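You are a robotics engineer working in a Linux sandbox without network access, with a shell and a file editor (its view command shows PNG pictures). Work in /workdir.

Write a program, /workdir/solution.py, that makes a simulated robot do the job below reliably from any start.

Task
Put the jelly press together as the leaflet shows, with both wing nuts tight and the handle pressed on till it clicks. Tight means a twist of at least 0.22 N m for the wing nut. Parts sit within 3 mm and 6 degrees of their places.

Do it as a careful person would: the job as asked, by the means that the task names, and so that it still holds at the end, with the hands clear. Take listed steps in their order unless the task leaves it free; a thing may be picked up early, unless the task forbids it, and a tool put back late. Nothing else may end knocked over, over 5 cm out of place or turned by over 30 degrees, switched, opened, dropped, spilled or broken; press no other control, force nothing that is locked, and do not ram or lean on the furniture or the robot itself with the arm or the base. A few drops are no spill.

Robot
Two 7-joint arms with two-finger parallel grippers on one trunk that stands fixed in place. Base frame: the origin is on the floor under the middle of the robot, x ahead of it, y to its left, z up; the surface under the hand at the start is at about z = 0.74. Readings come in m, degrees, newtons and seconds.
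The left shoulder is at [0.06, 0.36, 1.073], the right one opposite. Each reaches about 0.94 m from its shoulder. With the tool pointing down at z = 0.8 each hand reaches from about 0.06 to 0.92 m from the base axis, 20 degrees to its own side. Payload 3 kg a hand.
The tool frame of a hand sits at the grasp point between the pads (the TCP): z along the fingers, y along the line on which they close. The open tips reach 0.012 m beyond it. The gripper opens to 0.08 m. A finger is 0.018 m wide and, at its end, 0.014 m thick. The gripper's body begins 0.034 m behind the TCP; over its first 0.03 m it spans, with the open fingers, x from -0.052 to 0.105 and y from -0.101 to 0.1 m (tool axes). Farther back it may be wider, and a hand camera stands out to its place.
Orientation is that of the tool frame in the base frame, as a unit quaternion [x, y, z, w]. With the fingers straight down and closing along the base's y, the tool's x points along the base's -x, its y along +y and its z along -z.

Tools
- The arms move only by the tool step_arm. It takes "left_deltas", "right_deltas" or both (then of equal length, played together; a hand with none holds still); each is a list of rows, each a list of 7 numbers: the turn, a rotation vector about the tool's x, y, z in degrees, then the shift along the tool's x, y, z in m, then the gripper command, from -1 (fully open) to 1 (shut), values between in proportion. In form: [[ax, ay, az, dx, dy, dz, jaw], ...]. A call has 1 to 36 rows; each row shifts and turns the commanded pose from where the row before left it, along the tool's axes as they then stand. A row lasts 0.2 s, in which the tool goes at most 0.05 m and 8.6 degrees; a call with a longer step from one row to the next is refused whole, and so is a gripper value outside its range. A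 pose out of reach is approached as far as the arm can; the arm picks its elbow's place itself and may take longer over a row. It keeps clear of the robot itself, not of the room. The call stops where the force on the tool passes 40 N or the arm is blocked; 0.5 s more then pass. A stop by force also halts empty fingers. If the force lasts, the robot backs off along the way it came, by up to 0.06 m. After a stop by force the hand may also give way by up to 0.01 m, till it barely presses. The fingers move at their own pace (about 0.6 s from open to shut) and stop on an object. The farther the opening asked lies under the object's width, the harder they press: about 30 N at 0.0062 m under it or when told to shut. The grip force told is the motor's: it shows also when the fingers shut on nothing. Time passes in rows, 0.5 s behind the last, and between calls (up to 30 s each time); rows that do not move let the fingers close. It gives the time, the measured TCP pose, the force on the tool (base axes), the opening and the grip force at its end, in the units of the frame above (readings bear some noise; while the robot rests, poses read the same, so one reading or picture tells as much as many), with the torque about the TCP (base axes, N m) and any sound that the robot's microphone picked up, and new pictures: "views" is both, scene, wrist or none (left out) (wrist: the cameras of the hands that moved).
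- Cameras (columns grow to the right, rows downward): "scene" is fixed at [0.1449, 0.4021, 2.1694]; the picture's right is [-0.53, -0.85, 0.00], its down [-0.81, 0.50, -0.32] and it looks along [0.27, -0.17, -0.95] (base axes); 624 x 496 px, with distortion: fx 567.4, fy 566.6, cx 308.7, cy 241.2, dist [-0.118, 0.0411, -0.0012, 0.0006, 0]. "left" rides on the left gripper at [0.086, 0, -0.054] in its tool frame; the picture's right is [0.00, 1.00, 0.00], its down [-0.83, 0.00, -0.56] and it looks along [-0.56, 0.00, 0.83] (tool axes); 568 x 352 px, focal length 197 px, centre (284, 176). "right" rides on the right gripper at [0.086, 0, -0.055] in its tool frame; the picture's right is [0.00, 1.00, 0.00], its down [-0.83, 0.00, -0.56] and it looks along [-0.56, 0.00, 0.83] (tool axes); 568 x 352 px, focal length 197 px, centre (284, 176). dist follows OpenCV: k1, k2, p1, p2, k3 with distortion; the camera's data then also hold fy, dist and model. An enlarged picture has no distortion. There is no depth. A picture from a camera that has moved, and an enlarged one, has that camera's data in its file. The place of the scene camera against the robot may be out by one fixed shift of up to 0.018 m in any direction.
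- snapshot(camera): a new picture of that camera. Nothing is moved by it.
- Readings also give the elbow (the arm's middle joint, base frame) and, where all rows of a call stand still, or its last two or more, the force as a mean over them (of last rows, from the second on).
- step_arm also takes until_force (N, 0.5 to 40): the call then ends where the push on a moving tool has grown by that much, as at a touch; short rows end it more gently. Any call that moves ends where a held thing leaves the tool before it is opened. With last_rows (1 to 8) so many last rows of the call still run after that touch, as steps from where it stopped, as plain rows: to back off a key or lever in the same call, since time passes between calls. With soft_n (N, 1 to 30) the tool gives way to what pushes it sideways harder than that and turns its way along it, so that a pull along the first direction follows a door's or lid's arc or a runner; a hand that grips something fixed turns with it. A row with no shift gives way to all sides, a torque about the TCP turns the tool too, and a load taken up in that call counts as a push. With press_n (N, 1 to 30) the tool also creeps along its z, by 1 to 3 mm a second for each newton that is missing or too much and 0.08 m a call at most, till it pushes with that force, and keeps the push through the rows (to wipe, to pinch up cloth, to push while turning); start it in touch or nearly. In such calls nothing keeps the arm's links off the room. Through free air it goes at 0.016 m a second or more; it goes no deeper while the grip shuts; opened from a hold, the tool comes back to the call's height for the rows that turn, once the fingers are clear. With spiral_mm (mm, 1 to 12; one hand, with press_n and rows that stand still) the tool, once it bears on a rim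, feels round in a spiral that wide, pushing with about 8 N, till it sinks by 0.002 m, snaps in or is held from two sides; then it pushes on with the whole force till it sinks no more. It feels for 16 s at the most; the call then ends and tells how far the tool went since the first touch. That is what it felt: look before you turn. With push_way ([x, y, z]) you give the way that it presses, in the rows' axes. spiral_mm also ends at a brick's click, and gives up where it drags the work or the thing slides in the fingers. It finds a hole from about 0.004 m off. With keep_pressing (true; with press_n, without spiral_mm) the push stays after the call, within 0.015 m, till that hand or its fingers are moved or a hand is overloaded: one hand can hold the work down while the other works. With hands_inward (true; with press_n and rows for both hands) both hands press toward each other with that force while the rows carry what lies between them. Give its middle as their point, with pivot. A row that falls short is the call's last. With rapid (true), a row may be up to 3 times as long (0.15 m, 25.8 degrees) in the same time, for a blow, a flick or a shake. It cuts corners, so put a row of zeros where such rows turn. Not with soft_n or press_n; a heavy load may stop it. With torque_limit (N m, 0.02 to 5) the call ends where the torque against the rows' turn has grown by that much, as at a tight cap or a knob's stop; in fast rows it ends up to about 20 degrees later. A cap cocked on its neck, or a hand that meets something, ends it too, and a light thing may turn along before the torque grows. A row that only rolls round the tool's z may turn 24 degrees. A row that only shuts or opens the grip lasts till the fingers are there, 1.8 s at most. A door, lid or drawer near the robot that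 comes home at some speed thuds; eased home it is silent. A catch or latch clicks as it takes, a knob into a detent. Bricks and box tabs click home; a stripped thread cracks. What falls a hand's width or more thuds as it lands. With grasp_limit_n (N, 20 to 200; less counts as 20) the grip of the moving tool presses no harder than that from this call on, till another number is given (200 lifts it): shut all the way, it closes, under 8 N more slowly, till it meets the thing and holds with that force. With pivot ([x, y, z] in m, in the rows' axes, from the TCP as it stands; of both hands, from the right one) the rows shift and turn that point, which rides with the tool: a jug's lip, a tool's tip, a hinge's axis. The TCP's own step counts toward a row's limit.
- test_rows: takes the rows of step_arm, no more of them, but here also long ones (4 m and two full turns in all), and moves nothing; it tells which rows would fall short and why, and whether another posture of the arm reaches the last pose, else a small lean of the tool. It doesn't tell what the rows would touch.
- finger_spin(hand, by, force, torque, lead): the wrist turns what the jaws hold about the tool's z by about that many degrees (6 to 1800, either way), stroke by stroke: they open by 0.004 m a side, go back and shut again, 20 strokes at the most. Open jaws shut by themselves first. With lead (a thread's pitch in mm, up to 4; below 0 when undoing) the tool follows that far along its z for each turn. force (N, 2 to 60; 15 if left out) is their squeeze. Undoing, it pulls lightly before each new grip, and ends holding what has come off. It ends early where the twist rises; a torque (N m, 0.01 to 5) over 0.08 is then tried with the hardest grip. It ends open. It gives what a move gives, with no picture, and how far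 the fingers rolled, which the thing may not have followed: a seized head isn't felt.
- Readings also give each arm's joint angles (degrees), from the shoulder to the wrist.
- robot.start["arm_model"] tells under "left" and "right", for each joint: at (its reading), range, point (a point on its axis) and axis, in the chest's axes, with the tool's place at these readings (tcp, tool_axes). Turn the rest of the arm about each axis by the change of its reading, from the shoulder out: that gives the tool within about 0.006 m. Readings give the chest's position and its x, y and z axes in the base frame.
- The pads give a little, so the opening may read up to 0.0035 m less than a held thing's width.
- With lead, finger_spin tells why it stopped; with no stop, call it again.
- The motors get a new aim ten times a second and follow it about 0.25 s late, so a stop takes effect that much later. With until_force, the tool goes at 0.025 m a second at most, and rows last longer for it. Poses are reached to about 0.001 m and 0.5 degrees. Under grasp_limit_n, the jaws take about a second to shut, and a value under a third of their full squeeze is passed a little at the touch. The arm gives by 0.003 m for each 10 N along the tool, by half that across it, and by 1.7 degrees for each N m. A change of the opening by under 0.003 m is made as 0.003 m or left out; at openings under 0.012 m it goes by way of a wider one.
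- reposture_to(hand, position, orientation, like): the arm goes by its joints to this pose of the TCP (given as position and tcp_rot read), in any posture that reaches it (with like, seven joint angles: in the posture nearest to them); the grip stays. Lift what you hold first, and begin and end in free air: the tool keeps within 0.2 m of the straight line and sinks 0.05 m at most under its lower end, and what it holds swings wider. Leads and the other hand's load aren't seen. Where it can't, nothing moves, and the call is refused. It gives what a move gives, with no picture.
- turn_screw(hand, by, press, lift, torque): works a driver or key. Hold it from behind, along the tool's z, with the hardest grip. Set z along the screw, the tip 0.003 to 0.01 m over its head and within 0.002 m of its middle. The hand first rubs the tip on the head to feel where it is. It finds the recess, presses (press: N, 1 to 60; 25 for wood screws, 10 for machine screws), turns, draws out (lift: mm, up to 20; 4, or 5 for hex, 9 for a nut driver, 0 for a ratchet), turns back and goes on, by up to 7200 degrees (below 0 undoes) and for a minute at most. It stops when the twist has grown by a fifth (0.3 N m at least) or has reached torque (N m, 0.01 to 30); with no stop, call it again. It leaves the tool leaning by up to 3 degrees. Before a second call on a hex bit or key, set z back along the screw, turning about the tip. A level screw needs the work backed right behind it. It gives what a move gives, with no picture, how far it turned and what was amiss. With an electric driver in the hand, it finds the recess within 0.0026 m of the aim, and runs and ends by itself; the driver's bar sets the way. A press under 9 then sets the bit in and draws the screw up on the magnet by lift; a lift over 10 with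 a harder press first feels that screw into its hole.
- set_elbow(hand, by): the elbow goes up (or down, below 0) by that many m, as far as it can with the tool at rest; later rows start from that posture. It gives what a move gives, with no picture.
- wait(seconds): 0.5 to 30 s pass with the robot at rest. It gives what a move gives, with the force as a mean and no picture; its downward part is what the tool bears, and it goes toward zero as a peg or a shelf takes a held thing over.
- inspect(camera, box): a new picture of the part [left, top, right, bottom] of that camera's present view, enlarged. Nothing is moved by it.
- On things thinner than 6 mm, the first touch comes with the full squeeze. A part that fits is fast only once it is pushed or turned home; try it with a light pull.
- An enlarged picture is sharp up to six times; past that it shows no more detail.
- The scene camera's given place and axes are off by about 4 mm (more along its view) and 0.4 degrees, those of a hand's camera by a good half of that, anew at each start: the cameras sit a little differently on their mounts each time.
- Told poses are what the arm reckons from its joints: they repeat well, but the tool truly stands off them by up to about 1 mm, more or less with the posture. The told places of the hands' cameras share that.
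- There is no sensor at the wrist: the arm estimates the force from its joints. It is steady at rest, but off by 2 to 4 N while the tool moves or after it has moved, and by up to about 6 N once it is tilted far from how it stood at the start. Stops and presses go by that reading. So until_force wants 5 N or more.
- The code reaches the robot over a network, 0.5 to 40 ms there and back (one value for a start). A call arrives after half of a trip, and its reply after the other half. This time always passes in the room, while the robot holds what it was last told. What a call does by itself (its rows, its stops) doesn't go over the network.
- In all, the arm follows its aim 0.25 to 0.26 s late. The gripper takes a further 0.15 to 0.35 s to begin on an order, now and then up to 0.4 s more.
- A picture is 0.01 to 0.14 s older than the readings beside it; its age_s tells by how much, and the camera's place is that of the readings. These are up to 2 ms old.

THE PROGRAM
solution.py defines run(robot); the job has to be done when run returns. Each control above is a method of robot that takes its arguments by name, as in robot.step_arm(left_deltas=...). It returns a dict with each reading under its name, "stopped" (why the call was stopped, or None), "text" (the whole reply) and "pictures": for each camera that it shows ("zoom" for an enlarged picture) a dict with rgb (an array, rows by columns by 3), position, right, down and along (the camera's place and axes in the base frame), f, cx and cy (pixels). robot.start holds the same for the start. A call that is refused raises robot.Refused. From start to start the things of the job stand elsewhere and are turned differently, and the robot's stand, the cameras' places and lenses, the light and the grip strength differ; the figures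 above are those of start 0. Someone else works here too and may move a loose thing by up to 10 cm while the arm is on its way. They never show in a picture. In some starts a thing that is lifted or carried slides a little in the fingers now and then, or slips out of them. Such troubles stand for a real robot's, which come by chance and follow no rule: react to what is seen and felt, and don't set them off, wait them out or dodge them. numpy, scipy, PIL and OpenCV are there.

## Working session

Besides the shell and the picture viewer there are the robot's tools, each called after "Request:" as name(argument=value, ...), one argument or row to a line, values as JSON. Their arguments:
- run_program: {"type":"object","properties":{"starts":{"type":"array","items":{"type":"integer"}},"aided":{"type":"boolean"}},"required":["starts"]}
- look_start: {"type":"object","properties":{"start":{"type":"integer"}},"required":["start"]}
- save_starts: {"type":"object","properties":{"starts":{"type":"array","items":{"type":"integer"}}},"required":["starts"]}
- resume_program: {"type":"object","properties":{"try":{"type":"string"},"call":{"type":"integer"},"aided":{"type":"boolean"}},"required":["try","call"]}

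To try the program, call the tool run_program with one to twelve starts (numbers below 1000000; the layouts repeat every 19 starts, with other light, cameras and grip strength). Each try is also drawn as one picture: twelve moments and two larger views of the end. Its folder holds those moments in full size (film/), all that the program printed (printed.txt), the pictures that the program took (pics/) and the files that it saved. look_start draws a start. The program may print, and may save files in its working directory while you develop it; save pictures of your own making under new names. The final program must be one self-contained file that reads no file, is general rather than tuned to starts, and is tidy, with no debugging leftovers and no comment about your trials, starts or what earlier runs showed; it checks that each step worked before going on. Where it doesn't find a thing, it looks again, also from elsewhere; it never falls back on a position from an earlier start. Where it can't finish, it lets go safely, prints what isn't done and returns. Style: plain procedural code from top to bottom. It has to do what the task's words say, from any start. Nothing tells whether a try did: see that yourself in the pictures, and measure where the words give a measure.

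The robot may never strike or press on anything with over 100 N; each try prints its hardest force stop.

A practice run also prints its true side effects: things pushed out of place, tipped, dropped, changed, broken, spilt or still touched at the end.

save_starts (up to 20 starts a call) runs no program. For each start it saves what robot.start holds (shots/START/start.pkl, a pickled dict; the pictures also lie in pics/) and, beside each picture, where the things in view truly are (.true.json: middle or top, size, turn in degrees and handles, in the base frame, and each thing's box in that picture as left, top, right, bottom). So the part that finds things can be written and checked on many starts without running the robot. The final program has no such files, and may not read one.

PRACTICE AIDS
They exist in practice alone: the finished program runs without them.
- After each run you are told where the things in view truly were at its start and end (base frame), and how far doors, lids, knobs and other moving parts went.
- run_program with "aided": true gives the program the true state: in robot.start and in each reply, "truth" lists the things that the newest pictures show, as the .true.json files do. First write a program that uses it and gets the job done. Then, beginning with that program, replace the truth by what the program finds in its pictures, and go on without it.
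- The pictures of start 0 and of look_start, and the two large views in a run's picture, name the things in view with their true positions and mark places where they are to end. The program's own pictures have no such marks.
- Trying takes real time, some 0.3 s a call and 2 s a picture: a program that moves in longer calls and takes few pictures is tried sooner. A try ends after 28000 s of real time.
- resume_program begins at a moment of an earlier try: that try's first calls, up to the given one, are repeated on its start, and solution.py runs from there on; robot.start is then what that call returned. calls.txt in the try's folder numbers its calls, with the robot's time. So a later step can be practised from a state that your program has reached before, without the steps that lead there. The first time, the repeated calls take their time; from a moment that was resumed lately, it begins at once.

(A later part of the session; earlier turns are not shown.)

```bash
cd /workdir; awk '$1>=600 && $1<=660' runs/029_start0/trace.txt | cut -c1-210; for s in 4 6 10 11 13 14 15 18; do echo == $s; grep -h "torque_limit': 0.8" runs/029_start$s/trace.txt | grep -B1 -A2 "stopped" | cut -c1-200; done
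```

```text
 600 t1004 left 12  [0.7613 0.2597 0.9753 h-148 t180] w54.1 g0.0 F(0.1 -1.1 1.3) T[0.03, -0.01, -0.18] q[12, 34, -5, 85, 3, 62, 38] 
 601 t1005 left 1  [0.7616 0.2594 0.9758 h-149 t180] w26.1 g0.1 F(1.9 -1.2 2.0) T[0.05, 0.18, -0.17] q[12, 34, -4, 85, 3, 62, 38] 
 602 t1010 left 19 {'torque_limit': 0.8} [0.7612 0.2590 0.9764 h-14 t180] w26.5 g1.6 F(1.6 -0.8 1.3) T[-0.16, 0.19, 0.04] q[-16, 38, 32, 84, -21, 64, -174] 
 603 t1011 left 1  [0.7612 0.2591 0.9763 h-14 t180] w53.5 g0.1 F(1.6 1.6 1.7) T[-0.17, 0.17, -0.02] q[-16, 38, 32, 84, -21, 64, -174] 
 604 t1014 left 12  [0.7616 0.2589 0.9761 h-149 t180] w53.5 g0.0 F(0.8 0.4 0.8) T[-0.1, 0.08, 0.06] q[12, 34, -5, 85, 3, 62, 38] 
 605 t1015 left 1  [0.7617 0.2592 0.9759 h-149 t180] w25.5 g0.0 F(1.1 0.5 0.8) T[-0.09, 0.11, 0.07] q[12, 34, -5, 84, 3, 62, 38] 
 606 t1020 left 19 {'torque_limit': 0.8} [0.7609 0.2594 0.9752 h-14 t180] w25.7 g0.5 F(0.5 -0.3 -0.1) T[-0.07, 0.09, -0.03] q[-16, 38, 32, 84, -21, 64, -174] 
 607 t1021 left 1  [0.7614 0.2595 0.9757 h-14 t180] w53.7 g0.1 F(1.5 0.3 1.1) T[0.03, 0.08, -0.06] q[-16, 38, 32, 84, -21, 64, -174] 
 608 t1024 left 12  [0.7612 0.2598 0.9754 h-148 t180] w53.7 g0.1 F(0.7 0.7 1.7) T[-0.15, 0.12, -0.05] q[12, 34, -5, 85, 3, 62, 38] 
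 609 t1025 left 1  [0.7612 0.2594 0.9756 h-149 t180] w25.7 g0.1 F(1.1 -0.3 2.1) T[-0.07, 0.19, 0.02] q[12, 34, -4, 85, 3, 62, 38] 
 610 t1028 left 19 {'torque_limit': 0.8} [0.7620 0.2594 0.9755 h61 t180] w35.7 g0.0 F(1.1 -0.2 1.3) T[-0.03, 0.08, 0.0] q[-7, 35, 20, 84, -13, 63, -104] stopped in row 14 (left hand): the torque grew by the amo
 611 t1029 left 1  [0.7621 0.2598 0.9755 h76 t180] w25.7 g0.0 F(0.6 -0.4 2.5) T[0.07, 0.11, -0.05] q[-5, 35, 17, 84, -11, 63, -90] 
 612 t1033 left 11 {'torque_limit': 0.8} [0.7669 0.2650 0.9761 h37 t179] w29.6 g11.5 F(14.8 6.2 0.1) T[0.04, -0.13, 0.41] q[-10, 36, 24, 84, -16, 63, -127] 
 613 t1034 left 1  [0.7673 0.2660 0.9761 h37 t179] w54.3 g0.1 F(0.7 -0.2 1.0) T[-0.07, 0.03, -0.04] q[-10, 36, 23, 83, -16, 63, -127] 
 614 t1038 left 12  [0.7619 0.2594 0.9750 h-99 t180] w54.3 g0.0 F(1.5 0.9 1.6) T[-0.04, 0.25, -0.05] q[18, 34, -13, 84, 8, 62, 85] 
 615 t1039 left 1  [0.7623 0.2594 0.9754 h-99 t180] w26.3 g0.1 F(0.8 1.3 1.3) T[-0.08, 0.17, -0.08] q[18, 34, -12, 84, 8, 62, 84] 
 616 t1045 left 19 {'torque_limit': 0.8} [0.7604 0.2475 0.9802 h43 t180] w26.6 g0.7 F(-3.3 -2.7 0.2) T[0.08, 0.05, 0.03] q[-9, 36, 23, 84, -14, 64, -120] stopped in row 19 (left hand): the force on the tool pas
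 617 t1046 left 1  [0.7619 0.2498 0.9784 h59 t180] w26.4 g0.0 F(0.2 -0.2 0.7) T[0.0, -0.08, 0.06] q[-7, 35, 21, 84, -13, 63, -106] 
 618 t1049 left 11 {'torque_limit': 0.8} [0.7592 0.2487 0.9783 h19 t180] w27.1 g2.3 F(-11.3 -0.1 4.5) T[0.05, 0.29, 0.23] q[-12, 36, 27, 84, -17, 64, -143] 
 619 t1051 left 1  [0.7601 0.2412 0.9785 h18 t179] w52.2 g0.1 F(3.9 -10.9 1.0) T[-0.36, -0.05, -0.08] q[-12, 37, 28, 84, -17, 64, -143] 
 620 t1054 left 12  [0.7649 0.2618 0.9813 h-116 t180] w54.8 g0.8 F(7.6 17.3 4.3) T[0.32, 0.13, -0.87] q[16, 34, -10, 84, 6, 63, 69] 
 621 t1055 left 1  [0.7623 0.2554 0.9792 h-116 t180] w27.0 g3.5 F(-1.5 10.9 4.0) T[-0.01, 0.27, -0.29] q[16, 34, -10, 84, 6, 63, 69] 
 622 t1059 left 19 {'torque_limit': 0.8} [0.7593 0.2490 0.9813 h19 t180] w26.4 g2.1 F(-10.5 -0.5 8.6) T[0.35, 0.19, 0.3] q[-12, 36, 27, 84, -18, 64, -143] 
 623 t1061 left 1  [0.7605 0.2492 0.9809 h19 t180] w53.9 g0.1 F(2.2 1.4 1.0) T[-0.09, 0.0, 0.05] q[-12, 36, 27, 84, -18, 64, -143] 
 624 t1064 left 12  [0.7656 0.2553 0.9801 h-116 t179] w53.1 g0.0 F(12.3 10.2 1.9) T[-0.1, 0.18, -0.38] q[16, 34, -10, 83, 6, 62, 69] 
 625 t1065 left 1  [0.7629 0.2550 0.9793 h-116 t180] w26.7 g1.4 F(3.2 9.1 2.7) T[0.09, 0.23, -0.24] q[16, 34, -10, 84, 6, 62, 69] 
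 626 t1070 left 19 {'torque_limit': 0.8} [0.7592 0.2503 0.9801 h19 t180] w27.2 g2.8 F(-11.0 1.2 4.7) T[0.24, 0.09, 0.35] q[-12, 36, 27, 84, -18, 64, -143] 
 627 t1072 left 1  [0.7575 0.2551 0.9807 h19 t180] w53.0 g0.1 F(-4.1 6.0 2.5) T[-0.03, 0.01, -0.06] q[-13, 36, 28, 85, -17, 64, -143] 
 628 t1074 left 12  [0.7612 0.2425 0.9842 h-117 t178] w53.5 g0.0 F(-7.7 -7.9 6.8) T[0.2, -0.48, -0.42] q[17, 33, -9, 85, 6, 61, 69] 
 629 t1076 left 1  [0.7617 0.2458 0.9789 h-116 t179] w26.1 g0.1 F(-0.6 -6.4 2.2) T[0.01, 0.11, 0.09] q[16, 34, -9, 84, 6, 62, 70] 
 630 t1080 left 19 {'torque_limit': 0.8} [0.7622 0.2503 0.9787 h19 t179] w26.4 g0.0 F(1.5 -0.1 0.9) T[-0.03, 0.11, 0.02] q[-12, 37, 28, 84, -18, 64, -143] 
 631 t1082 left 1  [0.7616 0.2582 0.9784 h19 t179] w51.8 g0.1 F(-6.0 13.6 2.6) T[-0.38, 0.0, -0.3] q[-13, 36, 28, 84, -17, 63, -144] 
 632 t1085 left 12  [0.7647 0.2473 0.9811 h-124 t178] w53.9 g0.0 F(2.5 -0.1 -0.9) T[0.39, -0.24, -0.59] q[15, 33, -8, 85, 5, 60, 62] stopped in row 12 (left hand): the force on the tool passed its limit at 40 N
 633 t1086 left 1  [0.7645 0.2460 0.9810 h-123 t178] w25.9 g0.0 F(0.1 1.1 2.5) T[-0.15, 0.02, -0.05] q[15, 33, -8, 85, 6, 61, 63] 
 634 t1089 left 19 {'torque_limit': 0.8} [0.7674 0.2607 0.9813 h77 t178] w25.9 g0.0 F(0.4 0.5 0.1) T[-0.09, 0.0, -0.12] q[-6, 34, 18, 84, -11, 61, -89] stopped in row 15 (left hand): the torque grew by the amou
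 635 t1090 left 1  [0.7677 0.2602 0.9815 h92 t178] w25.9 g0.1 F(1.4 1.0 2.7) T[-0.09, 0.18, -0.03] q[-4, 34, 15, 84, -9, 61, -75] 
 636 t1094 left 11 {'torque_limit': 0.8} [0.7678 0.2603 0.9820 h53 t178] w25.9 g0.0 F(0.8 -0.4 1.6) T[0.0, 0.18, -0.06] q[-9, 35, 22, 84, -13, 61, -112] 
 637 t1095 left 1  [0.7642 0.2620 0.9848 h52 t177] w50.9 g0.0 F(-17.6 5.7 7.0) T[-0.22, -0.46, -0.25] q[-10, 34, 22, 86, -13, 60, -112] 
 638 t1096 left 3  [0.7679 0.2600 0.9820 h98 t178] w53.9 g0.0 F(1.2 -0.6 0.5) T[0.02, 0.23, 0.09] q[-3, 34, 14, 84, -9, 61, -70] 
 639 t1097 left 1  [0.7680 0.2601 0.9823 h98 t178] w25.9 g0.1 F(0.9 -0.7 1.3) T[0.06, 0.23, 0.02] q[-3, 34, 14, 84, -9, 61, -70] 
 640 t1100 left 9 {'torque_limit': 0.8} [0.7677 0.2598 0.9825 h-11 t178] w25.9 g0.1 F(1.6 -0.4 0.4) T[-0.1, 0.16, -0.02] q[-17, 37, 32, 84, -21, 63, -171] 
 641 t1101 left 1  [0.7678 0.2598 0.9824 h-10 t178] w53.9 g0.0 F(0.9 -0.6 -0.3) T[-0.01, 0.07, 0.02] q[-16, 38, 32, 84, -21, 63, -171] 
 642 t1104 left 12  [0.7671 0.2602 0.9824 h-145 t178] w53.9 g0.1 F(1.3 0.3 1.8) T[0.02, 0.12, -0.05] q[12, 33, -5, 84, 4, 61, 41] 
 643 t1105 left 1  [0.7670 0.2599 0.9824 h-146 t178] w25.9 g0.0 F(1.2 0.7 1.8) T[-0.06, 0.15, 0.0] q[12, 33, -5, 84, 4, 61, 40] 
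 644 t1109 left 19 {'torque_limit': 0.8} [0.7681 0.2603 0.9822 h-11 t178] w25.9 g0.1 F(0.4 0.3 1.5) T[-0.12, 0.01, 0.01] q[-17, 37, 32, 84, -21, 62, -172] 
 645 t1110 left 1  [0.7681 0.2602 0.9822 h-11 t178] w53.9 g0.1 F(0.7 0.3 1.3) T[-0.11, 0.03, 0.02] q[-17, 37, 32, 84, -21, 62, -172] 
 646 t1113 left 12  [0.7677 0.2600 0.9821 h-145 t178] w53.9 g0.1 F(2.3 1.4 0.6) T[-0.15, 0.29, -0.07] q[12, 33, -5, 84, 4, 61, 41] 
 647 t1114 left 1  [0.7679 0.2598 0.9824 h-145 t178] w25.9 g0.0 F(1.4 1.1 1.3) T[-0.15, 0.2, -0.05] q[12, 33, -5, 84, 4, 61, 41] 
 648 t1119 left 19 {'torque_limit': 0.8} [0.7678 0.2596 0.9827 h-11 t178] w25.9 g0.0 F(1.5 0.2 1.9) T[-0.02, 0.07, -0.05] q[-16, 38, 32, 84, -21, 63, -172] 
 649 t1120 left 1  [0.7677 0.2601 0.9825 h-10 t178] w53.9 g0.1 F(1.5 0.5 0.6) T[-0.02, 0.07, -0.02] q[-16, 38, 32, 84, -21, 63, -171] 
 650 t1123 left 12  [0.7674 0.2601 0.9824 h-145 t178] w53.9 g0.1 F(0.6 1.2 2.0) T[-0.12, 0.07, -0.03] q[12, 33, -5, 84, 3, 61, 41] 
 651 t1124 left 1  [0.7675 0.2597 0.9825 h-146 t178] w25.9 g0.0 F(1.5 1.1 1.9) T[-0.16, 0.15, -0.03] q[12, 33, -5, 84, 3, 61, 40] 
 652 t1128 left 19 {'torque_limit': 0.8} [0.7673 0.2597 0.9829 h-11 t178] w25.9 g0.1 F(2.1 0.9 1.1) T[-0.18, 0.24, -0.03] q[-16, 37, 32, 84, -21, 63, -172] 
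 653 t1130 left 1  [0.7674 0.2598 0.9829 h-11 t178] w53.9 g0.0 F(1.7 1.0 0.7) T[-0.2, 0.19, -0.06] q[-16, 37, 32, 84, -21, 63, -172] 
 654 t1132 left 12  [0.7673 0.2602 0.9822 h-146 t178] w53.9 g0.1 F(0.6 0.2 1.0) T[-0.06, -0.01, -0.07] q[12, 33, -5, 84, 4, 61, 40] 
 655 t1134 left 1  [0.7672 0.2597 0.9825 h-146 t178] w25.9 g0.1 F(0.0 1.5 0.7) T[-0.17, -0.05, -0.12] q[12, 33, -5, 84, 3, 61, 40] 
 656 t1138 left 19 {'torque_limit': 0.8} [0.7680 0.2603 0.9831 h-11 t178] w25.9 g0.1 F(0.5 -2.0 2.0) T[0.19, 0.11, -0.04] q[-16, 38, 32, 84, -21, 63, -172] 
 657 t1139 left 1  [0.7675 0.2600 0.9822 h-11 t178] w53.9 g0.1 F(0.5 -0.3 1.9) T[0.01, 0.2, 0.0] q[-16, 38, 32, 84, -21, 63, -172] 
 658 t1142 left 12  [0.7675 0.2599 0.9823 h-146 t178] w53.9 g0.1 F(1.1 -0.4 2.1) T[0.02, 0.09, -0.02] q[12, 33, -5, 85, 3, 60, 41] 
 659 t1143 left 3  [0.7679 0.2601 1.0232 h-146 t178] w53.9 g0.1 F(0.5 -0.4 0.0) T[-0.05, 0.09, -0.02] q[12, 31, -5, 82, 3, 65, 40] 
== 4
 451 t725 left 19 {'torque_limit': 0.8} [0.5946 0.1736 0.9757 h38 t180] w26.0 g0.1 F(0.0 0.5 -1.4) T[0.07, 0.02, 0.01] q[0, 10, 19, 121, -4, 49, -120] 
 455 t735 left 19 {'torque_limit': 0.8} [0.5972 0.1774 0.9761 h58 t180] w25.3 g12.8 F(-0.6 0.5 -0.5) T[0.17, -0.17, 0.37] q[2, 10, 17, 121, -4, 49, -100] stopped in row 18 (left hand): the torque grew
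 457 t738 left 11 {'torque_limit': 0.8} [0.5972 0.1776 0.9764 h55 t180] w27.0 g12.5 F(-0.8 0.5 -0.2) T[0.12, 0.07, 0.61] q[2, 10, 18, 121, -4, 49, -104] stopped in row 7 (left hand): the torque grew b
 567 t915 right 19 {'torque_limit': 0.8} [0.6039 -0.0142 0.9767 h-176 t180] w26.6 g1.4 F(2.0 -2.3 -1.5) T[0.12, 0.18, 0.09] q[38, 22, -6, 103, 3, 55, 26] 
 571 t924 right 19 {'torque_limit': 0.8} [0.6040 -0.0143 0.9768 h-176 t180] w25.8 g0.7 F(1.2 -1.1 -1.1) T[-0.02, 0.19, -0.04] q[38, 22, -6, 103, 3, 55, 26] 
--
 603 t1001 right 19 {'torque_limit': 0.8} [0.6046 -0.0144 0.9768 h-179 t180] w26.4 g1.7 F(1.2 -3.4 -1.9) T[0.09, 0.15, 0.09] q[39, 22, -7, 103, 3, 55, 29] 
 607 t1010 right 19 {'torque_limit': 0.8} [0.6052 -0.0140 0.9763 h-156 t180] w24.7 g11.5 F(0.8 0.6 -2.4) T[0.05, 0.03, 0.36] q[35, 22, -3, 103, 2, 55, 7] stopped in row 18 (right hand): the torque gre
 609 t1013 right 11 {'torque_limit': 0.8} [0.6053 -0.0138 0.9761 h-160 t180] w26.8 g16.3 F(1.5 1.6 -0.8) T[-0.07, 0.22, 0.65] q[35, 22, -3, 103, 2, 55, 11] stopped in row 7 (right hand): the torque gr
== 6
 568 t910 left 19 {'torque_limit': 0.8} [0.6136 0.1787 0.9755 h40 t180] w26.3 g1.0 F(0.0 -0.4 -1.3) T[-0.11, -0.2, 0.28] q[-5, 13, 24, 118, -7, 50, -117] 
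 572 t920 left 19 {'torque_limit': 0.8} [0.6153 0.1805 0.9752 h63 t180] w26.3 g0.1 F(-0.5 0.2 -0.9) T[-0.16, -0.13, 0.21] q[-2, 13, 20, 118, -6, 50, -95] stopped in row 18 (left hand): the torque grew
 574 t922 left 11 {'torque_limit': 0.8} [0.6154 0.1808 0.9756 h55 t180] w26.3 g12.2 F(-0.4 -0.7 -0.6) T[0.2, -0.13, 0.77] q[-3, 13, 21, 117, -6, 50, -103] stopped in row 9 (left hand): the torque grew
 662 t1054 right 19 {'torque_limit': 0.8} [0.6001 -0.0081 0.9766 h-176 t180] w26.3 g0.6 F(-0.2 -2.2 0.1) T[0.07, 0.07, 0.12] q[38, 22, -6, 103, 2, 55, 28] 
 666 t1063 right 19 {'torque_limit': 0.8} [0.6004 -0.0078 0.9768 h-176 t180] w25.9 g0.1 F(0.9 -0.9 -1.5) T[0.13, 0.18, 0.15] q[38, 22, -5, 103, 2, 55, 28] 
--
 702 t1148 right 19 {'torque_limit': 0.8} [0.6002 -0.0083 0.9769 h-178 t180] w26.3 g1.1 F(0.6 -1.3 -0.7) T[0.15, -0.04, -0.1] q[38, 22, -5, 103, 2, 55, 30] 
 706 t1157 right 19 {'torque_limit': 0.8} [0.6002 -0.0094 0.9767 h-59 t180] w25.5 g11.3 F(0.9 -1.3 -0.5) T[-0.06, 0.4, 0.32] q[24, 22, 10, 103, -4, 55, -85] stopped in row 10 (right hand): the torque 
 708 t1160 right 11 {'torque_limit': 0.8} [0.6003 -0.0095 0.9768 h-63 t180] w26.6 g12.6 F(0.8 -0.8 0.5) T[0.19, 0.08, 0.5] q[24, 22, 10, 103, -5, 55, -81] stopped in row 7 (right hand): the torque gre
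== 10
 486 t735 right 19 {'torque_limit': 0.8} [0.5594 0.1486 0.9768 h-166 t180] w26.0 g0.6 F(0.8 0.6 1.3) T[-0.04, 0.18, -0.04] q[47, 34, -1, 83, 1, 62, 31] 
 490 t745 right 19 {'torque_limit': 0.8} [0.5599 0.1493 0.9773 h-150 t180] w24.4 g11.0 F(1.3 0.7 2.0) T[-0.17, 0.2, 0.26] q[45, 34, 1, 83, -1, 63, 16] stopped in row 19 (right hand): the torque grew b
 492 t748 right 11 {'torque_limit': 0.8} [0.5598 0.1492 0.9773 h-155 t180] w26.4 g10.7 F(2.0 0.2 0.2) T[0.15, 0.16, 0.51] q[45, 34, 1, 83, -1, 62, 21] stopped in row 8 (right hand): the torque grew by
 611 t948 right 19 {'torque_limit': 0.8} [0.5935 -0.0375 0.9782 h-179 t180] w26.2 g0.9 F(1.4 0.2 1.1) T[0.09, 0.2, -0.05] q[39, 18, -8, 108, 3, 54, 28] 
 615 t958 right 19 {'torque_limit': 0.8} [0.5934 -0.0376 0.9780 h-180 t180] w26.4 g1.1 F(0.6 -1.5 0.1) T[0.05, 0.05, -0.06] q[38, 18, -7, 108, 3, 53, 29] 
--
 651 t1044 right 19 {'torque_limit': 0.8} [0.5933 -0.0377 0.9782 h180 t180] w26.1 g0.9 F(1.0 -0.1 1.7) T[0.12, 0.19, -0.03] q[37, 18, -7, 108, 3, 53, 30] 
 655 t1052 right 19 {'torque_limit': 0.8} [0.5934 -0.0366 0.9782 h-96 t180] w23.2 g5.9 F(2.0 -0.8 0.8) T[0.18, 0.05, 0.06] q[28, 18, 3, 108, -1, 53, -52] stopped in row 13 (right hand): the torque gre
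 657 t1056 right 11 {'torque_limit': 0.8} [0.5932 -0.0361 0.9781 h-103 t180] w26.7 g12.0 F(0.7 -0.2 0.7) T[0.08, 0.09, 0.46] q[28, 18, 3, 108, -1, 53, -45] stopped in row 8 (right hand): the torque gr
== 11
 464 t735 right 19 {'torque_limit': 0.8} [0.6688 0.1307 0.9772 h130 t180] w26.0 g0.4 F(0.8 1.7 2.8) T[0.11, 0.17, 0.22] q[46, 54, -15, 52, 12, 76, 85] 
 468 t744 right 19 {'torque_limit': 0.8} [0.6671 0.1311 0.9766 h-174 t180] w22.1 g1.7 F(-0.4 1.0 2.7) T[0.0, -0.1, 0.23] q[42, 53, -6, 52, 5, 76, 31] stopped in row 16 (right hand): the torque grew by
 470 t747 right 11 {'torque_limit': 0.8} [0.6673 0.1310 0.9765 h177 t180] w26.7 g16.2 F(2.1 1.0 2.8) T[0.17, 0.02, 0.64] q[43, 53, -7, 52, 6, 76, 40] stopped in row 9 (right hand): the torque grew by 
 563 t894 right 19 {'torque_limit': 0.8} [0.4785 0.1271 0.9768 h-160 t180] w26.2 g0.4 F(0.5 -0.2 1.1) T[0.22, 0.3, 0.15] q[64, 22, -16, 103, 8, 56, 25] 
 567 t899 right 9 {'torque_limit': 0.8} [0.4788 0.1262 0.9770 h139 t180] w26.2 g1.0 F(0.6 1.3 3.7) T[0.17, 0.06, 0.17] q[71, 23, -24, 104, 11, 56, 83] 
--
 603 t986 right 19 {'torque_limit': 0.8} [0.4786 0.1267 0.9768 h138 t180] w26.0 g0.3 F(1.9 1.6 1.7) T[0.16, 0.19, 0.1] q[71, 23, -24, 104, 12, 56, 84] 
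 607 t995 right 19 {'torque_limit': 0.8} [0.4773 0.1262 0.9762 h-145 t180] w23.0 g3.5 F(0.1 -0.6 3.5) T[0.29, 0.16, 0.22] q[62, 22, -14, 104, 7, 55, 10] stopped in row 14 (right hand): the torque grew
 609 t998 right 11 {'torque_limit': 0.8} [0.4772 0.1259 0.9761 h-152 t180] w26.7 g12.1 F(2.0 -0.6 1.6) T[0.42, 0.25, 0.71] q[62, 22, -14, 104, 6, 55, 17] stopped in row 8 (right hand): the torque grew
== 13
 407 t630 left 19 {'torque_limit': 0.8} [0.6262 0.1783 0.9769 h-20 t180] w26.0 g0.4 F(-0.4 -2.1 -1.6) T[0.19, -0.09, 0.07] q[-12, 16, 32, 115, -10, 52, -176] 
 411 t638 left 19 {'torque_limit': 0.8} [0.6287 0.1817 0.9764 h63 t180] w23.5 g8.4 F(0.9 -1.2 1.2) T[-0.03, -0.15, 0.44] q[-2, 15, 21, 115, -7, 51, -95] stopped in row 13 (left hand): the torque grew 
 413 t642 left 11 {'torque_limit': 0.8} [0.6288 0.1819 0.9769 h55 t180] w27.7 g15.1 F(0.1 -1.5 0.2) T[0.04, -0.03, 0.61] q[-3, 15, 22, 115, -7, 52, -103] stopped in row 8 (left hand): the torque grew 
 474 t728 left 10 {'torque_limit': 0.8} [0.6187 -0.0102 0.9770 h-37 t180] w26.4 g0.0 F(0.4 -3.5 0.0) T[0.25, 0.05, 0.13] q[2, 32, 37, 95, -21, 60, -171] 
 478 t738 left 19 {'torque_limit': 0.8} [0.6186 -0.0105 0.9771 h-37 t180] w26.2 g0.5 F(-0.9 -1.3 0.0) T[-0.01, 0.21, 0.19] q[3, 32, 37, 95, -21, 60, -171] 
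--
 514 t824 left 19 {'torque_limit': 0.8} [0.6183 -0.0105 0.9766 h-38 t180] w26.2 g0.2 F(0.4 -2.5 1.4) T[0.21, 0.07, 0.05] q[4, 31, 36, 95, -20, 60, -172] 
 518 t833 left 19 {'torque_limit': 0.8} [0.6232 -0.0071 0.9771 h44 t180] w24.4 g9.5 F(-2.0 0.4 2.0) T[0.03, -0.22, 0.36] q[13, 29, 24, 95, -13, 59, -95] stopped in row 13 (left hand): the torque grew 
 520 t838 left 11 {'torque_limit': 0.8} [0.6281 -0.0039 0.9771 h20 t180] w28.2 g19.0 F(11.0 1.1 2.3) T[0.11, -0.32, 0.38] q[10, 30, 28, 95, -16, 59, -118] 
 524 t850 left 19 {'torque_limit': 0.8} [0.6207 -0.0203 0.9799 h60 t179] w24.0 g0.0 F(12.2 -4.5 -2.1) T[-0.08, -0.1, 0.12] q[14, 29, 23, 95, -12, 58, -79] stopped in row 17 (left hand): the torque gre
 526 t853 left 11 {'torque_limit': 0.8} [0.6140 -0.0268 0.9822 h35 t179] w24.2 g0.0 F(-2.5 -15.2 2.3) T[0.01, -0.01, 0.3] q[11, 29, 28, 95, -14, 58, -102] 
 530 t860 left 10 {'torque_limit': 0.8} [0.6168 -0.0201 0.9817 h-38 t179] w25.5 g0.0 F(0.0 0.6 -0.6) T[0.12, -0.03, 0.19] q[1, 32, 40, 95, -22, 61, -170] 
 534 t870 left 19 {'torque_limit': 0.8} [0.6168 -0.0196 0.9811 h-38 t179] w25.5 g0.1 F(-0.8 -1.7 -0.1) T[0.12, -0.04, 0.01] q[1, 33, 40, 95, -23, 61, -170] 
 538 t879 left 19 {'torque_limit': 0.8} [0.6200 -0.0275 0.9913 h117 t179] w25.7 g0.8 F(0.2 -3.0 0.2) T[0.26, 0.25, 0.2] q[21, 28, 16, 94, -8, 59, -24] stopped in row 8 (left hand): the torque grew by 
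 540 t882 left 11 {'torque_limit': 0.8} [0.6206 -0.0307 0.9947 h109 t178] w25.7 g0.3 F(-1.4 -4.5 -0.7) T[0.03, -0.19, 0.18] q[20, 28, 17, 94, -9, 58, -31] stopped in row 8 (left hand): the torque grew
 569 t945 left 13 {'torque_limit': 0.8} [0.6055 -0.0569 0.9797 h68 t180] w25.5 g5.9 F(-1.5 -0.8 1.5) T[0.2, -0.06, 0.29] q[27, 30, 13, 92, -7, 60, -71] stopped in row 6 (left hand): the torque grew by
 571 t948 left 11 {'torque_limit': 0.8} [0.6054 -0.0565 0.9800 h63 t180] w27.5 g20.2 F(-0.4 0.3 0.3) T[-0.1, 0.28, 0.81] q[26, 30, 14, 91, -8, 60, -75] stopped in row 8 (left hand): the torque grew by
== 14
 437 t677 left 19 {'torque_limit': 0.8} [0.5670 0.0397 0.9772 h-35 t180] w26.9 g1.0 F(-1.1 -1.4 -2.0) T[-0.1, -0.06, -0.12] q[1, 17, 33, 113, -12, 53, -174] 
 441 t686 left 19 {'torque_limit': 0.8} [0.5689 0.0403 0.9774 h47 t180] w25.2 g12.2 F(-0.7 0.1 -0.9) T[-0.06, 0.11, 0.29] q[12, 16, 21, 114, -7, 52, -96] stopped in row 13 (left hand): the torque grew
 443 t689 left 11 {'torque_limit': 0.8} [0.5690 0.0406 0.9773 h43 t180] w26.6 g12.0 F(-0.5 0.6 -0.5) T[-0.36, 0.06, 0.44] q[12, 16, 22, 114, -7, 52, -100] stopped in row 7 (left hand): the torque grew
 559 t868 left 19 {'torque_limit': 0.8} [0.3773 0.0542 0.9762 h15 t180] w26.2 g0.1 F(1.0 -1.3 -0.7) T[0.21, 0.07, -0.07] q[36, -10, 8, 146, 2, 44, -123] 
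 563 t877 left 19 {'torque_limit': 0.8} [0.3774 0.0547 0.9765 h14 t180] w26.4 g0.8 F(1.0 -0.3 -1.8) T[-0.01, 0.18, -0.04] q[36, -10, 8, 146, 2, 45, -123] 
--
 595 t956 left 19 {'torque_limit': 0.8} [0.3770 0.0547 0.9768 h12 t180] w26.2 g0.0 F(-0.1 -0.3 -0.6) T[-0.08, 0.05, -0.12] q[37, -10, 7, 146, 2, 45, -125] 
 599 t965 left 19 {'torque_limit': 0.8} [0.3788 0.0556 0.9757 h46 t180] w35.8 g0.0 F(-0.2 1.2 -0.9) T[-0.22, 0.16, -0.17] q[33, -11, 10, 146, 3, 44, -92] stopped in row 17 (left hand): the torque grew
 601 t968 left 11 {'torque_limit': 0.8} [0.3798 0.0560 0.9765 h38 t180] w25.7 g11.9 F(-1.0 0.8 -0.4) T[0.05, 0.1, 0.5] q[34, -10, 10, 146, 3, 44, -100] stopped in row 8 (left hand): the torque grew by
== 15
 528 t857 right 19 {'torque_limit': 0.8} [0.4593 0.0247 0.9761 h-166 t180] w26.3 g0.3 F(-0.1 2.2 -1.3) T[-0.19, 0.14, -0.07] q[50, 8, -7, 124, 1, 49, 29] 
 532 t865 right 19 {'torque_limit': 0.8} [0.4597 0.0239 0.9761 h-35 t180] w23.8 g7.8 F(0.5 1.5 -0.4) T[0.08, 0.09, 0.05] q[42, 8, 2, 124, 0, 49, -101] stopped in row 9 (right hand): the torque grew by
 534 t868 right 11 {'torque_limit': 0.8} [0.4594 0.0238 0.9761 h-41 t180] w27.0 g12.0 F(1.2 2.3 -1.5) T[-0.14, 0.17, 0.48] q[42, 8, 2, 124, 0, 49, -95] stopped in row 8 (right hand): the torque grew b
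== 18
 440 t702 right 19 {'torque_limit': 0.8} [0.7232 -0.0402 0.9769 h113 t180] w26.3 g0.2 F(-2.3 -1.9 -1.0) T[-0.13, -0.02, 0.01] q[43, 42, -24, 74, 17, 68, 84] 
 444 t712 right 19 {'torque_limit': 0.8} [0.7230 -0.0402 0.9771 h117 t180] w24.9 g10.3 F(-0.1 -1.5 -1.3) T[0.03, 0.05, 0.06] q[41, 42, -22, 74, 16, 67, 81] stopped in row 19 (right hand): the torque g
 446 t716 right 11 {'torque_limit': 0.8} [0.7230 -0.0403 0.9773 h109 t180] w26.6 g17.2 F(-1.0 -0.3 -1.9) T[-0.05, -0.12, 0.53] q[42, 42, -23, 74, 16, 67, 89] stopped in row 8 (right hand): the torque 
 507 t810 right 19 {'torque_limit': 0.8} [0.5331 -0.0294 0.9768 h-176 t180] w25.8 g0.0 F(-0.7 -0.4 -1.2) T[-0.11, 0.04, 0.12] q[49, 11, -14, 119, 4, 50, 28] 
 511 t819 right 19 {'torque_limit': 0.8} [0.5333 -0.0294 0.9765 h-176 t180] w25.8 g0.3 F(-1.6 -0.9 -1.7) T[0.05, 0.16, 0.17] q[47, 11, -12, 119, 3, 50, 28] 
--
 547 t906 right 19 {'torque_limit': 0.8} [0.5331 -0.0294 0.9765 h-176 t180] w26.3 g0.5 F(-0.4 -1.0 -1.6) T[0.03, 0.09, 0.17] q[46, 11, -11, 119, 3, 50, 29] 
 551 t914 right 19 {'torque_limit': 0.8} [0.5336 -0.0301 0.9768 h-50 t180] w22.4 g17.3 F(-1.8 -0.7 0.0) T[-0.25, -0.19, 0.81] q[37, 11, -2, 119, 0, 50, -95] stopped in row 9 (right hand): the torque g
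 553 t918 right 11 {'torque_limit': 0.8} [0.5333 -0.0301 0.9769 h-59 t180] w26.6 g13.1 F(-0.2 -0.1 -0.9) T[0.1, 0.02, 0.6] q[37, 11, -2, 119, 0, 50, -86] stopped in row 8 (right hand): the torque grew
```

```bash
cd /workdir; sed -n '/PLAN beam/,$p' runs/029_start8/log.txt | cut -c1-150 | head -110
```

```text
 304 PLAN beam 12.35 right 28.00 4.52 True [0.8079 -0.4399 0.7578 h-71 t167]
 311 look_at beam 1.67 0.93 (-0.1 2.6 -1.5 1.3 -0.2 -0.4)
 314   between 0.82 (0.2 -0.2 0.0 -0.4 0.0 -0.0)
 316 gripped beam 28.00 27.60 (-0.6 -0.5 0.4 0.2 -0.1 0.0)
 321   load 0.88 (0.4 0.4 0.6 0.0 -0.4 0.0)
 324   load 0.89 (0.2 -0.2 0.1 0.0 0.0 -0.0)
 325   above (-0.8 -0.2 0.0 -0.1 0.1 -0.2)
 326   down (25.5 -0.7 -6.8 0.3 0.3 -0.0) (2.0 -1.1 -0.3)
 328   load 0.88 (0.1 0.1 0.0 0.2 0.5 0.1)
 329   above (0.5 0.2 -0.3 -0.1 0.1 -0.0)
 330   down (25.9 -0.4 -6.7 -0.1 -0.0 -0.0) (2.6 0.2 0.9)
 332   load 0.88 (-0.1 0.1 -0.0 0.4 0.1 0.1)
 333   above (0.1 0.9 0.8 -0.2 0.1 0.2)
 334   down (26.4 0.1 -6.1 0.2 0.3 0.2) (1.4 1.0 1.1)
 336   load 0.89 (0.1 -0.2 -0.1 0.0 -0.1 0.0)
 337   above (-0.3 0.2 -1.6 0.1 -0.1 0.0)
 338   down (26.5 -0.2 -8.2 -0.2 0.2 -0.1) (0.6 -1.3 -0.4)
 340   load 0.90 (0.1 0.1 0.2 0.1 0.0 -0.1)
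 341   above (-0.1 -1.0 0.0 -0.1 -0.2 -0.3)
 342   down (23.9 -1.4 -6.1 0.0 0.0 -0.3) (2.4 1.8 -1.5)
 344   load 0.88 (-0.5 -0.3 0.1 0.6 1.0 -0.0)
 345   above (-0.6 1.6 -0.6 -0.1 -0.2 0.3)
 346   down (26.9 1.7 -8.6 -0.1 -0.2 0.3) (1.1 -1.4 -0.4)
 347 SETBACK the beam doesn't go in
 355 PLAN beam 14.64 right 28.00 4.52 False [0.3296 -0.6201 1.1503 h135 t180]
 360   load 0.92 (0.1 0.1 -0.5 0.1 0.3 -0.1)
 363   above (0.2 0.6 -0.0 -0.2 -0.1 0.1)
 364   down (0.4 -0.2 0.3 -0.2 0.1 0.1) (3.6 -1.1 7.2)
 366 PLAN beam 0.87 right 9.00 0.00 True [0.6660 -0.1380 0.8240 h-120 t180]
 372 look_at beam 1.72 0.92 (-0.6 0.4 -0.1 -0.3 0.0 -0.3)
 375   between 0.92 (-0.0 -0.0 -0.1 0.0 0.0 -0.0)
 376 gripped beam 9.00 8.80 (0.6 0.3 0.2 0.3 -0.1 0.4)
 380   load 0.97 (-0.5 -0.4 0.4 0.1 -0.1 0.5)
 380   place 0.93 (1.4 -1.0 0.7 -0.1 0.0 0.3)
 383   load 0.96 (0.2 0.4 -0.4 -0.0 0.1 -0.0)
 383   place 0.93 (0.3 0.2 0.5 -0.0 0.0 0.1)
 384   above (-0.1 -0.4 0.4 0.2 -0.1 0.4)
 385   down (-0.0 -0.3 -0.6 0.1 -0.2 0.3) (-0.8 -0.8 3.1)
 388   place 0.90 (0.1 0.2 0.0 -0.1 0.0 -0.0)
 388   seated 0.95 (-0.7 0.1 0.4 -0.1 -0.0 -0.2)
 388 PLAN nut 16.20 left 41.60 2.00 False [0.6144 0.5347 0.7573 h97 t141]
 395 look_at nut 1.48 0.85 (-1.1 -1.3 0.1 2.4 -0.8 0.0)
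 398   between 0.88 (0.2 -0.9 -0.2 0.3 -0.3 0.2)
 399 gripped nut 41.60 41.10 (-0.0 -0.0 -0.5 -0.0 0.1 0.1)
 404   load 0.99 (-1.0 -0.8 0.3 -0.0 -0.1 0.7)
 407   above (0.0 -0.2 0.3 0.1 0.0 -0.2)
 408   down (-0.2 -0.3 -0.8 0.2 0.1 -0.2) (3.9 -1.2 1.0)
 410 PLAN nut 2.28 left 41.60 0.00 True [0.5000 0.3300 0.7620 h180 t180]
 415 look_at nut 1.69 0.91 (-0.4 -4.0 -0.1 -0.5 -0.1 0.9)
 418   between 0.88 (0.0 -0.7 -0.4 -0.1 0.2 -0.3)
 419 gripped nut 41.60 41.10 (-0.3 0.5 0.4 -0.1 0.1 -0.1)
 424   load 0.94 (-0.6 0.4 -0.1 -0.4 -0.3 -0.5)
 424   place 0.95 (-0.2 0.5 0.4 0.0 -0.0 -0.3)
 428   load 0.89 (-0.4 0.5 0.3 0.3 0.2 0.5)
 428   place 0.95 (0.6 -0.0 0.0 -0.1 0.0 -0.1)
 429   above (-0.4 -0.1 -0.3 -0.1 0.4 -0.1)
 430   down (-0.7 0.4 -7.7 -0.0 -0.2 -0.1) (4.6 -1.6 0.2)
 438   pull 0.00 (-0.9 4.3 -1.1) 6.46
 441   place 0.32 (1.3 3.5 -0.4 0.0 -0.0 -7.0)
 441 SETBACK the base isn't where it was
 455 PLAN nut 1.13 left 41.60 0.00 True [0.5513 -0.0246 0.9822 h157 t180]
 461 look_at nut 1.48 0.90 (-0.8 2.4 -0.0 0.8 0.3 0.4)
 464   between 0.90 (-0.1 -0.3 0.2 -0.1 -0.0 0.2)
 465 gripped nut 41.60 41.10 (0.1 0.2 0.2 -0.3 0.1 0.1)
 466   STOP stopped in row 4 (left hand): the held thing left the tool; the commanded pose is now the measured one
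 466 SETBACK the left hand didn't get through
 467 SETBACK the nut slipped out of the fingers
 481 PLAN nut 1.38 right 41.60 0.00 True [0.5535 -0.0248 0.9822 h-22 t179]
 484 look_at nut 1.65 0.96 (0.0 -1.7 0.5 -1.2 -0.3 -0.5)
 487   between 0.88 (-0.0 -0.7 -0.3 -0.7 -0.5 1.0)
 488 gripped nut 41.60 41.10 (-0.7 0.5 -0.1 -0.1 -0.3 -0.2)
 489   STOP stopped in row 5 (right hand): the held thing left the tool; the commanded pose is now the measured one
 489 SETBACK the nut slipped out of the fingers
 504 PLAN nut 2.88 right 41.60 0.00 True [0.5524 -0.0242 0.9826 h-23 t179]
 507 look_at nut 1.61 0.93 (-0.2 -0.0 0.0 -0.3 0.1 0.1)
 510   between 0.89 (0.3 -0.7 -0.0 -0.5 -0.5 1.0)
 511 gripped nut 41.60 41.10 (1.0 0.3 0.2 -0.1 -0.2 -0.1)
 512   STOP stopped in row 4 (right hand): the held thing left the tool; the commanded pose is now the measured one
 512 SETBACK the right hand didn't get through
 513 SETBACK the nut slipped out of the fingers
 528 PLAN nut 4.13 left 41.60 0.00 True [0.5525 -0.0241 0.9826 h157 t179]
 534 look_at nut 1.49 0.90 (1.5 0.2 -0.2 1.6 -0.3 -0.1)
 537   between 0.90 (-0.1 -0.3 -0.1 0.1 -0.5 0.4)
 538 gripped nut 41.60 41.10 (-0.1 0.1 0.4 -0.0 -0.2 0.1)
 539   STOP stopped in row 4 (left hand): the held thing left the tool; the commanded pose is now the measured one
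 539 SETBACK the left hand didn't get through
 540 SETBACK the nut slipped out of the fingers
 554 PLAN nut 5.88 right 41.60 0.00 True [0.5516 -0.0252 0.9824 h-23 t179]
 557 look_at nut 1.64 0.95 (-0.3 -1.6 0.4 -1.4 0.4 0.3)
 560   between 0.88 (0.1 -0.5 -0.3 -0.2 -0.3 1.2)
 561 gripped nut 41.60 41.10 (-0.2 0.7 0.2 -0.0 0.3 0.0)
 562   STOP stopped in row 4 (right hand): the held thing left the tool; the commanded pose is now the measured one
 562 SETBACK the right hand didn't get through
 563 SETBACK the nut slipped out of the fingers
 578 PLAN nut 7.13 left 41.60 0.00 True [0.5506 -0.0246 0.9827 h157 t179]
 584 look_at nut 1.48 0.91 (1.9 0.2 -0.4 1.5 -0.1 0.0)
 587   between 0.88 (0.0 -0.2 -0.3 -0.0 -0.1 0.1)
 588 gripped nut 41.60 41.10 (-1.5 0.2 0.2 -0.3 -0.4 0.0)
 589   STOP stopped in row 4 (left hand): the held thing left the tool; the commanded pose is now the measured one
 589 SETBACK the left hand didn't get through
 590 SETBACK the nut slipped out of the fingers
 604 PLAN nut 8.87 right 41.60 0.00 True [0.5496 -0.0262 0.9824 h-23 t179]
 607 look_at nut 1.66 0.95 (-0.6 -1.7 0.3 -1.6 0.0 0.0)
 610   between 0.89 (-0.2 -0.4 -0.2 -0.3 -0.3 1.2)
 611 gripped nut 41.60 41.10 (0.9 0.2 -0.7 -0.1 0.3 -0.1)
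 612   STOP stopped in row 5 (right hand): the held thing left the tool; the commanded pose is now the measured one
 612 SETBACK the right hand didn't get through
 613 SETBACK the nut slipped out of the fingers
 628 PLAN nut 10.14 left 41.60 0.00 True [0.5488 -0.0253 0.9827 h157 t179]
 634 look_at nut 1.50 0.90 (1.2 0.2 -0.3 1.5 -0.2 0.4)
```

```bash
cd /workdir; sed -n '/PLAN beam/,/PLAN nut/p' runs/029_start6/log.txt | cut -c1-150 | head -90; echo; grep -B42 -A12 "stave doesn't go in" runs/029_start10/log.txt | cut -c1-150
```

```text
 296 PLAN beam 6.75 right 9.00 2.56 True [0.8590 -0.1688 0.8306 h177 t162]
 302 look_at beam 1.56 0.91 (-4.4 2.6 2.0 2.5 -0.2 0.7)
 305   between 0.89 (0.4 -0.1 -1.1 -0.1 0.7 -0.3)
 306 gripped beam 9.00 8.90 (-0.1 0.1 -0.1 -0.2 -0.0 -0.1)
 310   load 0.89 (-0.2 -0.5 1.7 0.5 -0.1 -0.1)
 313   load 0.92 (-0.3 -0.3 -0.4 -0.1 -0.1 0.1)
 314   above (-0.5 0.2 -0.8 -0.2 0.3 -0.0)
 315   down (-13.7 0.2 -21.7 0.1 -0.4 -0.1) (1.5 -0.1 -3.5)
 317   load 0.93 (-0.0 0.1 0.4 -0.5 0.8 0.2)
 318   above (0.4 -0.4 -0.5 -0.1 0.4 -0.0)
 319   down (-13.1 -0.3 -23.2 -0.1 0.4 -0.0) (-0.7 -3.3 -2.7)
 321   load 0.91 (-0.6 -0.0 0.2 -0.1 0.9 -0.2)
 322   above (0.4 -1.2 -0.8 0.1 -0.2 0.2)
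 323   down (-14.7 -1.5 -20.2 -0.1 -0.3 0.1) (-0.9 0.2 -3.0)
 325   load 0.92 (0.0 -0.1 -0.2 -0.2 0.5 0.2)
 326   above (1.3 1.2 -1.0 -0.2 -0.0 -0.2)
 327   down (-13.5 0.5 -23.5 -0.2 -0.0 -0.2) (-0.3 -1.6 -3.7)
 329   load 0.92 (0.1 0.0 0.5 -0.2 0.9 -0.1)
 330   above (-1.0 -0.3 0.3 0.3 0.0 0.4)
 331   down (-15.2 0.3 -20.0 0.3 0.1 0.1) (-0.2 -2.4 -4.3)
 333   load 0.92 (0.2 0.2 -0.1 0.4 0.1 0.1)
 334   above (1.6 -0.2 -0.5 -0.0 0.0 -0.0)
 335   down (-13.1 -0.5 -23.2 0.0 0.0 0.1) (-1.4 -2.1 -3.9)
 336 SETBACK the beam doesn't go in
 344 PLAN beam 10.21 right 9.00 2.56 False [0.3313 -0.6196 1.1501 h135 t180]
 348   load 0.86 (0.1 -0.2 -0.3 -0.2 -1.2 -0.1)
 351   above (-0.2 -0.3 -0.9 0.0 0.0 0.2)
 352   down (0.0 -0.4 0.0 -0.0 -0.0 0.2) (0.2 -0.4 2.2)
 354 PLAN beam 0.86 right 9.00 0.00 True [0.5760 -0.4440 0.8240 h180 t180]
 357 look_at beam 1.72 0.91 (-0.3 -0.3 -0.4 -0.2 -0.1 -0.5)
 360   between 0.96 (-0.1 -0.1 -0.4 0.1 0.0 -0.0)
 361 gripped beam 9.00 8.90 (-0.3 -0.5 -0.1 -0.0 -0.2 -0.3)
 366   load 0.97 (-0.2 0.2 0.5 -0.1 0.0 -0.0)
 366   place 0.88 (-2.2 -0.6 -0.1 -0.1 -0.0 -0.2)
 369   load 0.97 (-0.1 0.3 0.0 0.0 0.0 0.1)
 369   place 0.91 (0.1 0.3 0.0 -0.1 -0.0 -0.0)
 370   above (0.1 0.4 0.3 0.2 -0.1 -0.1)
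 371   down (-1.0 0.3 -0.0 0.1 0.0 -0.1) (-0.8 -1.6 -2.2)
 374   place 0.92 (-0.2 -0.1 0.1 -0.2 -0.0 -0.1)
 374   seated 0.89 (-0.2 -0.6 0.0 0.1 0.0 0.2)
 374 PLAN nut 22.08 left 41.60 3.56 False [0.7305 0.4153 0.7579 h-81 t165]

 202   own 0.91 (-0.0 0.2 0.0 0.0 0.0 0.1)
 205   between 0.91 (-0.5 0.6 1.7 -0.0 0.0 -0.1)
 206 gripped stave 8.00 7.30 (0.0 -0.1 0.6 0.1 0.1 -0.2)
 210   load 0.88 (0.5 1.0 -1.7 0.5 0.2 -0.0)
 210   place 0.96 (0.9 -0.1 0.0 0.0 -0.0 0.2)
 213   load 0.84 (0.2 0.3 -0.1 0.0 -0.1 -0.4)
 213   place 0.93 (-0.5 -1.6 0.1 0.0 -0.0 -0.1)
 214   above (0.7 -0.1 0.2 -0.0 -0.1 0.0)
 215   down (0.3 0.4 -0.1 0.1 0.1 0.0) (-1.1 1.9 3.7)
 218   place 0.92 (0.5 0.5 -0.1 0.0 -0.0 0.0)
 218   seated 0.93 (0.1 0.2 0.4 0.0 -0.0 -0.4)
 218 PLAN stave 1.19 left 8.00 0.00 True [0.3693 -0.3296 0.8350 h89 t180]
 222 look_at stave 1.64 0.96 (-0.0 0.3 -0.0 0.0 -0.1 0.0)
 222   own 0.90 (-0.1 0.0 0.1 0.0 0.0 0.0)
 225   between 0.93 (-0.2 0.4 1.9 -0.0 0.1 -0.0)
 226 gripped stave 8.00 7.30 (-0.9 -0.5 -0.4 -0.3 -0.1 0.2)
 231   load 0.81 (-1.2 1.6 -1.1 -0.4 0.9 -0.1)
 231   place 0.86 (-0.1 -0.1 0.0 0.0 0.0 0.1)
 234   load 0.74 (-0.8 -0.2 -0.1 0.1 0.6 -0.2)
 234   place 0.88 (0.8 1.0 -0.6 0.0 0.0 0.0)
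 235   above (0.1 -0.0 -0.0 -0.2 0.1 -0.2)
 236   down (-0.1 0.3 -12.0 -0.2 0.1 -0.2) (1.0 1.1 -0.5)
 238   load 0.74 (0.7 -0.1 -0.3 -0.0 -0.2 -0.0)
 238   place 0.85 (-0.4 0.9 0.2 0.0 0.0 0.3)
 239   above (-0.1 -0.4 0.4 -0.2 -0.1 0.1)
 240   down (-0.6 0.1 -13.1 0.3 -0.0 0.1) (0.5 2.7 -2.0)
 242   load 0.71 (0.5 0.1 -0.4 -0.2 0.1 -0.2)
 242   place 0.85 (-0.2 0.0 0.1 0.0 0.0 0.1)
 243   above (-0.3 1.3 -0.2 0.1 0.1 0.0)
 244   down (-0.3 1.9 -12.9 0.0 0.3 -0.1) (1.4 3.2 -1.7)
 246   load 0.78 (-0.6 -0.4 0.2 0.4 0.7 0.2)
 246   place 0.87 (0.5 0.1 0.0 0.0 0.0 -0.0)
 247   above (0.4 -2.1 -1.2 -0.1 -0.3 0.1)
 248   down (-0.5 -1.5 -13.6 0.0 -0.2 0.1) (1.9 2.0 -0.8)
 250   load 0.79 (-0.2 0.5 1.0 0.0 0.2 0.2)
 250   place 0.85 (-0.4 -0.0 -0.2 0.0 0.0 0.0)
 251   above (0.8 0.4 0.7 0.1 0.1 -0.2)
 252   down (1.5 0.7 -10.6 0.1 0.1 -0.2) (1.8 2.9 -0.9)
 254   load 0.79 (-0.3 -0.4 -0.5 0.1 0.1 -0.0)
 254   place 0.86 (0.2 0.2 0.2 0.0 0.0 -0.0)
 255   above (-1.9 0.0 0.1 -0.3 -0.1 0.3)
 256   down (-2.2 0.2 -13.3 -0.3 -0.1 0.3) (2.3 2.8 0.5)
 257 SETBACK the stave doesn't go in
 266 PLAN stave 7.87 left 8.00 0.00 False [0.3296 0.6205 1.1502 h-135 t180]
 271   load 0.94 (3.0 0.3 1.8 -0.3 -2.9 -0.1)
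 271   place 1.00 (-0.2 1.5 -0.2 -0.0 -0.0 0.2)
 274   load 0.90 (-0.5 -0.1 0.2 0.0 0.0 0.1)
 274   place 1.00 (-0.4 -1.4 -0.6 0.0 -0.0 -0.1)
 275   above (-0.6 0.4 -0.8 -0.3 -0.2 -0.1)
 276   down (-0.0 0.5 -10.5 -0.2 -0.0 -0.1) (1.2 2.0 -0.2)
 278   load 0.91 (0.1 0.6 -0.1 -0.0 -0.1 0.1)
 278   place 0.99 (0.3 -0.1 -0.0 0.0 0.0 0.0)
 279   above (0.1 -0.7 -0.3 0.2 -0.0 0.1)
 280   down (0.3 0.3 -1.7 0.3 -0.1 0.1) (1.0 1.9 0.5)
 283   place 0.99 (-0.2 0.4 -0.7 0.0 -0.0 -0.0)
```

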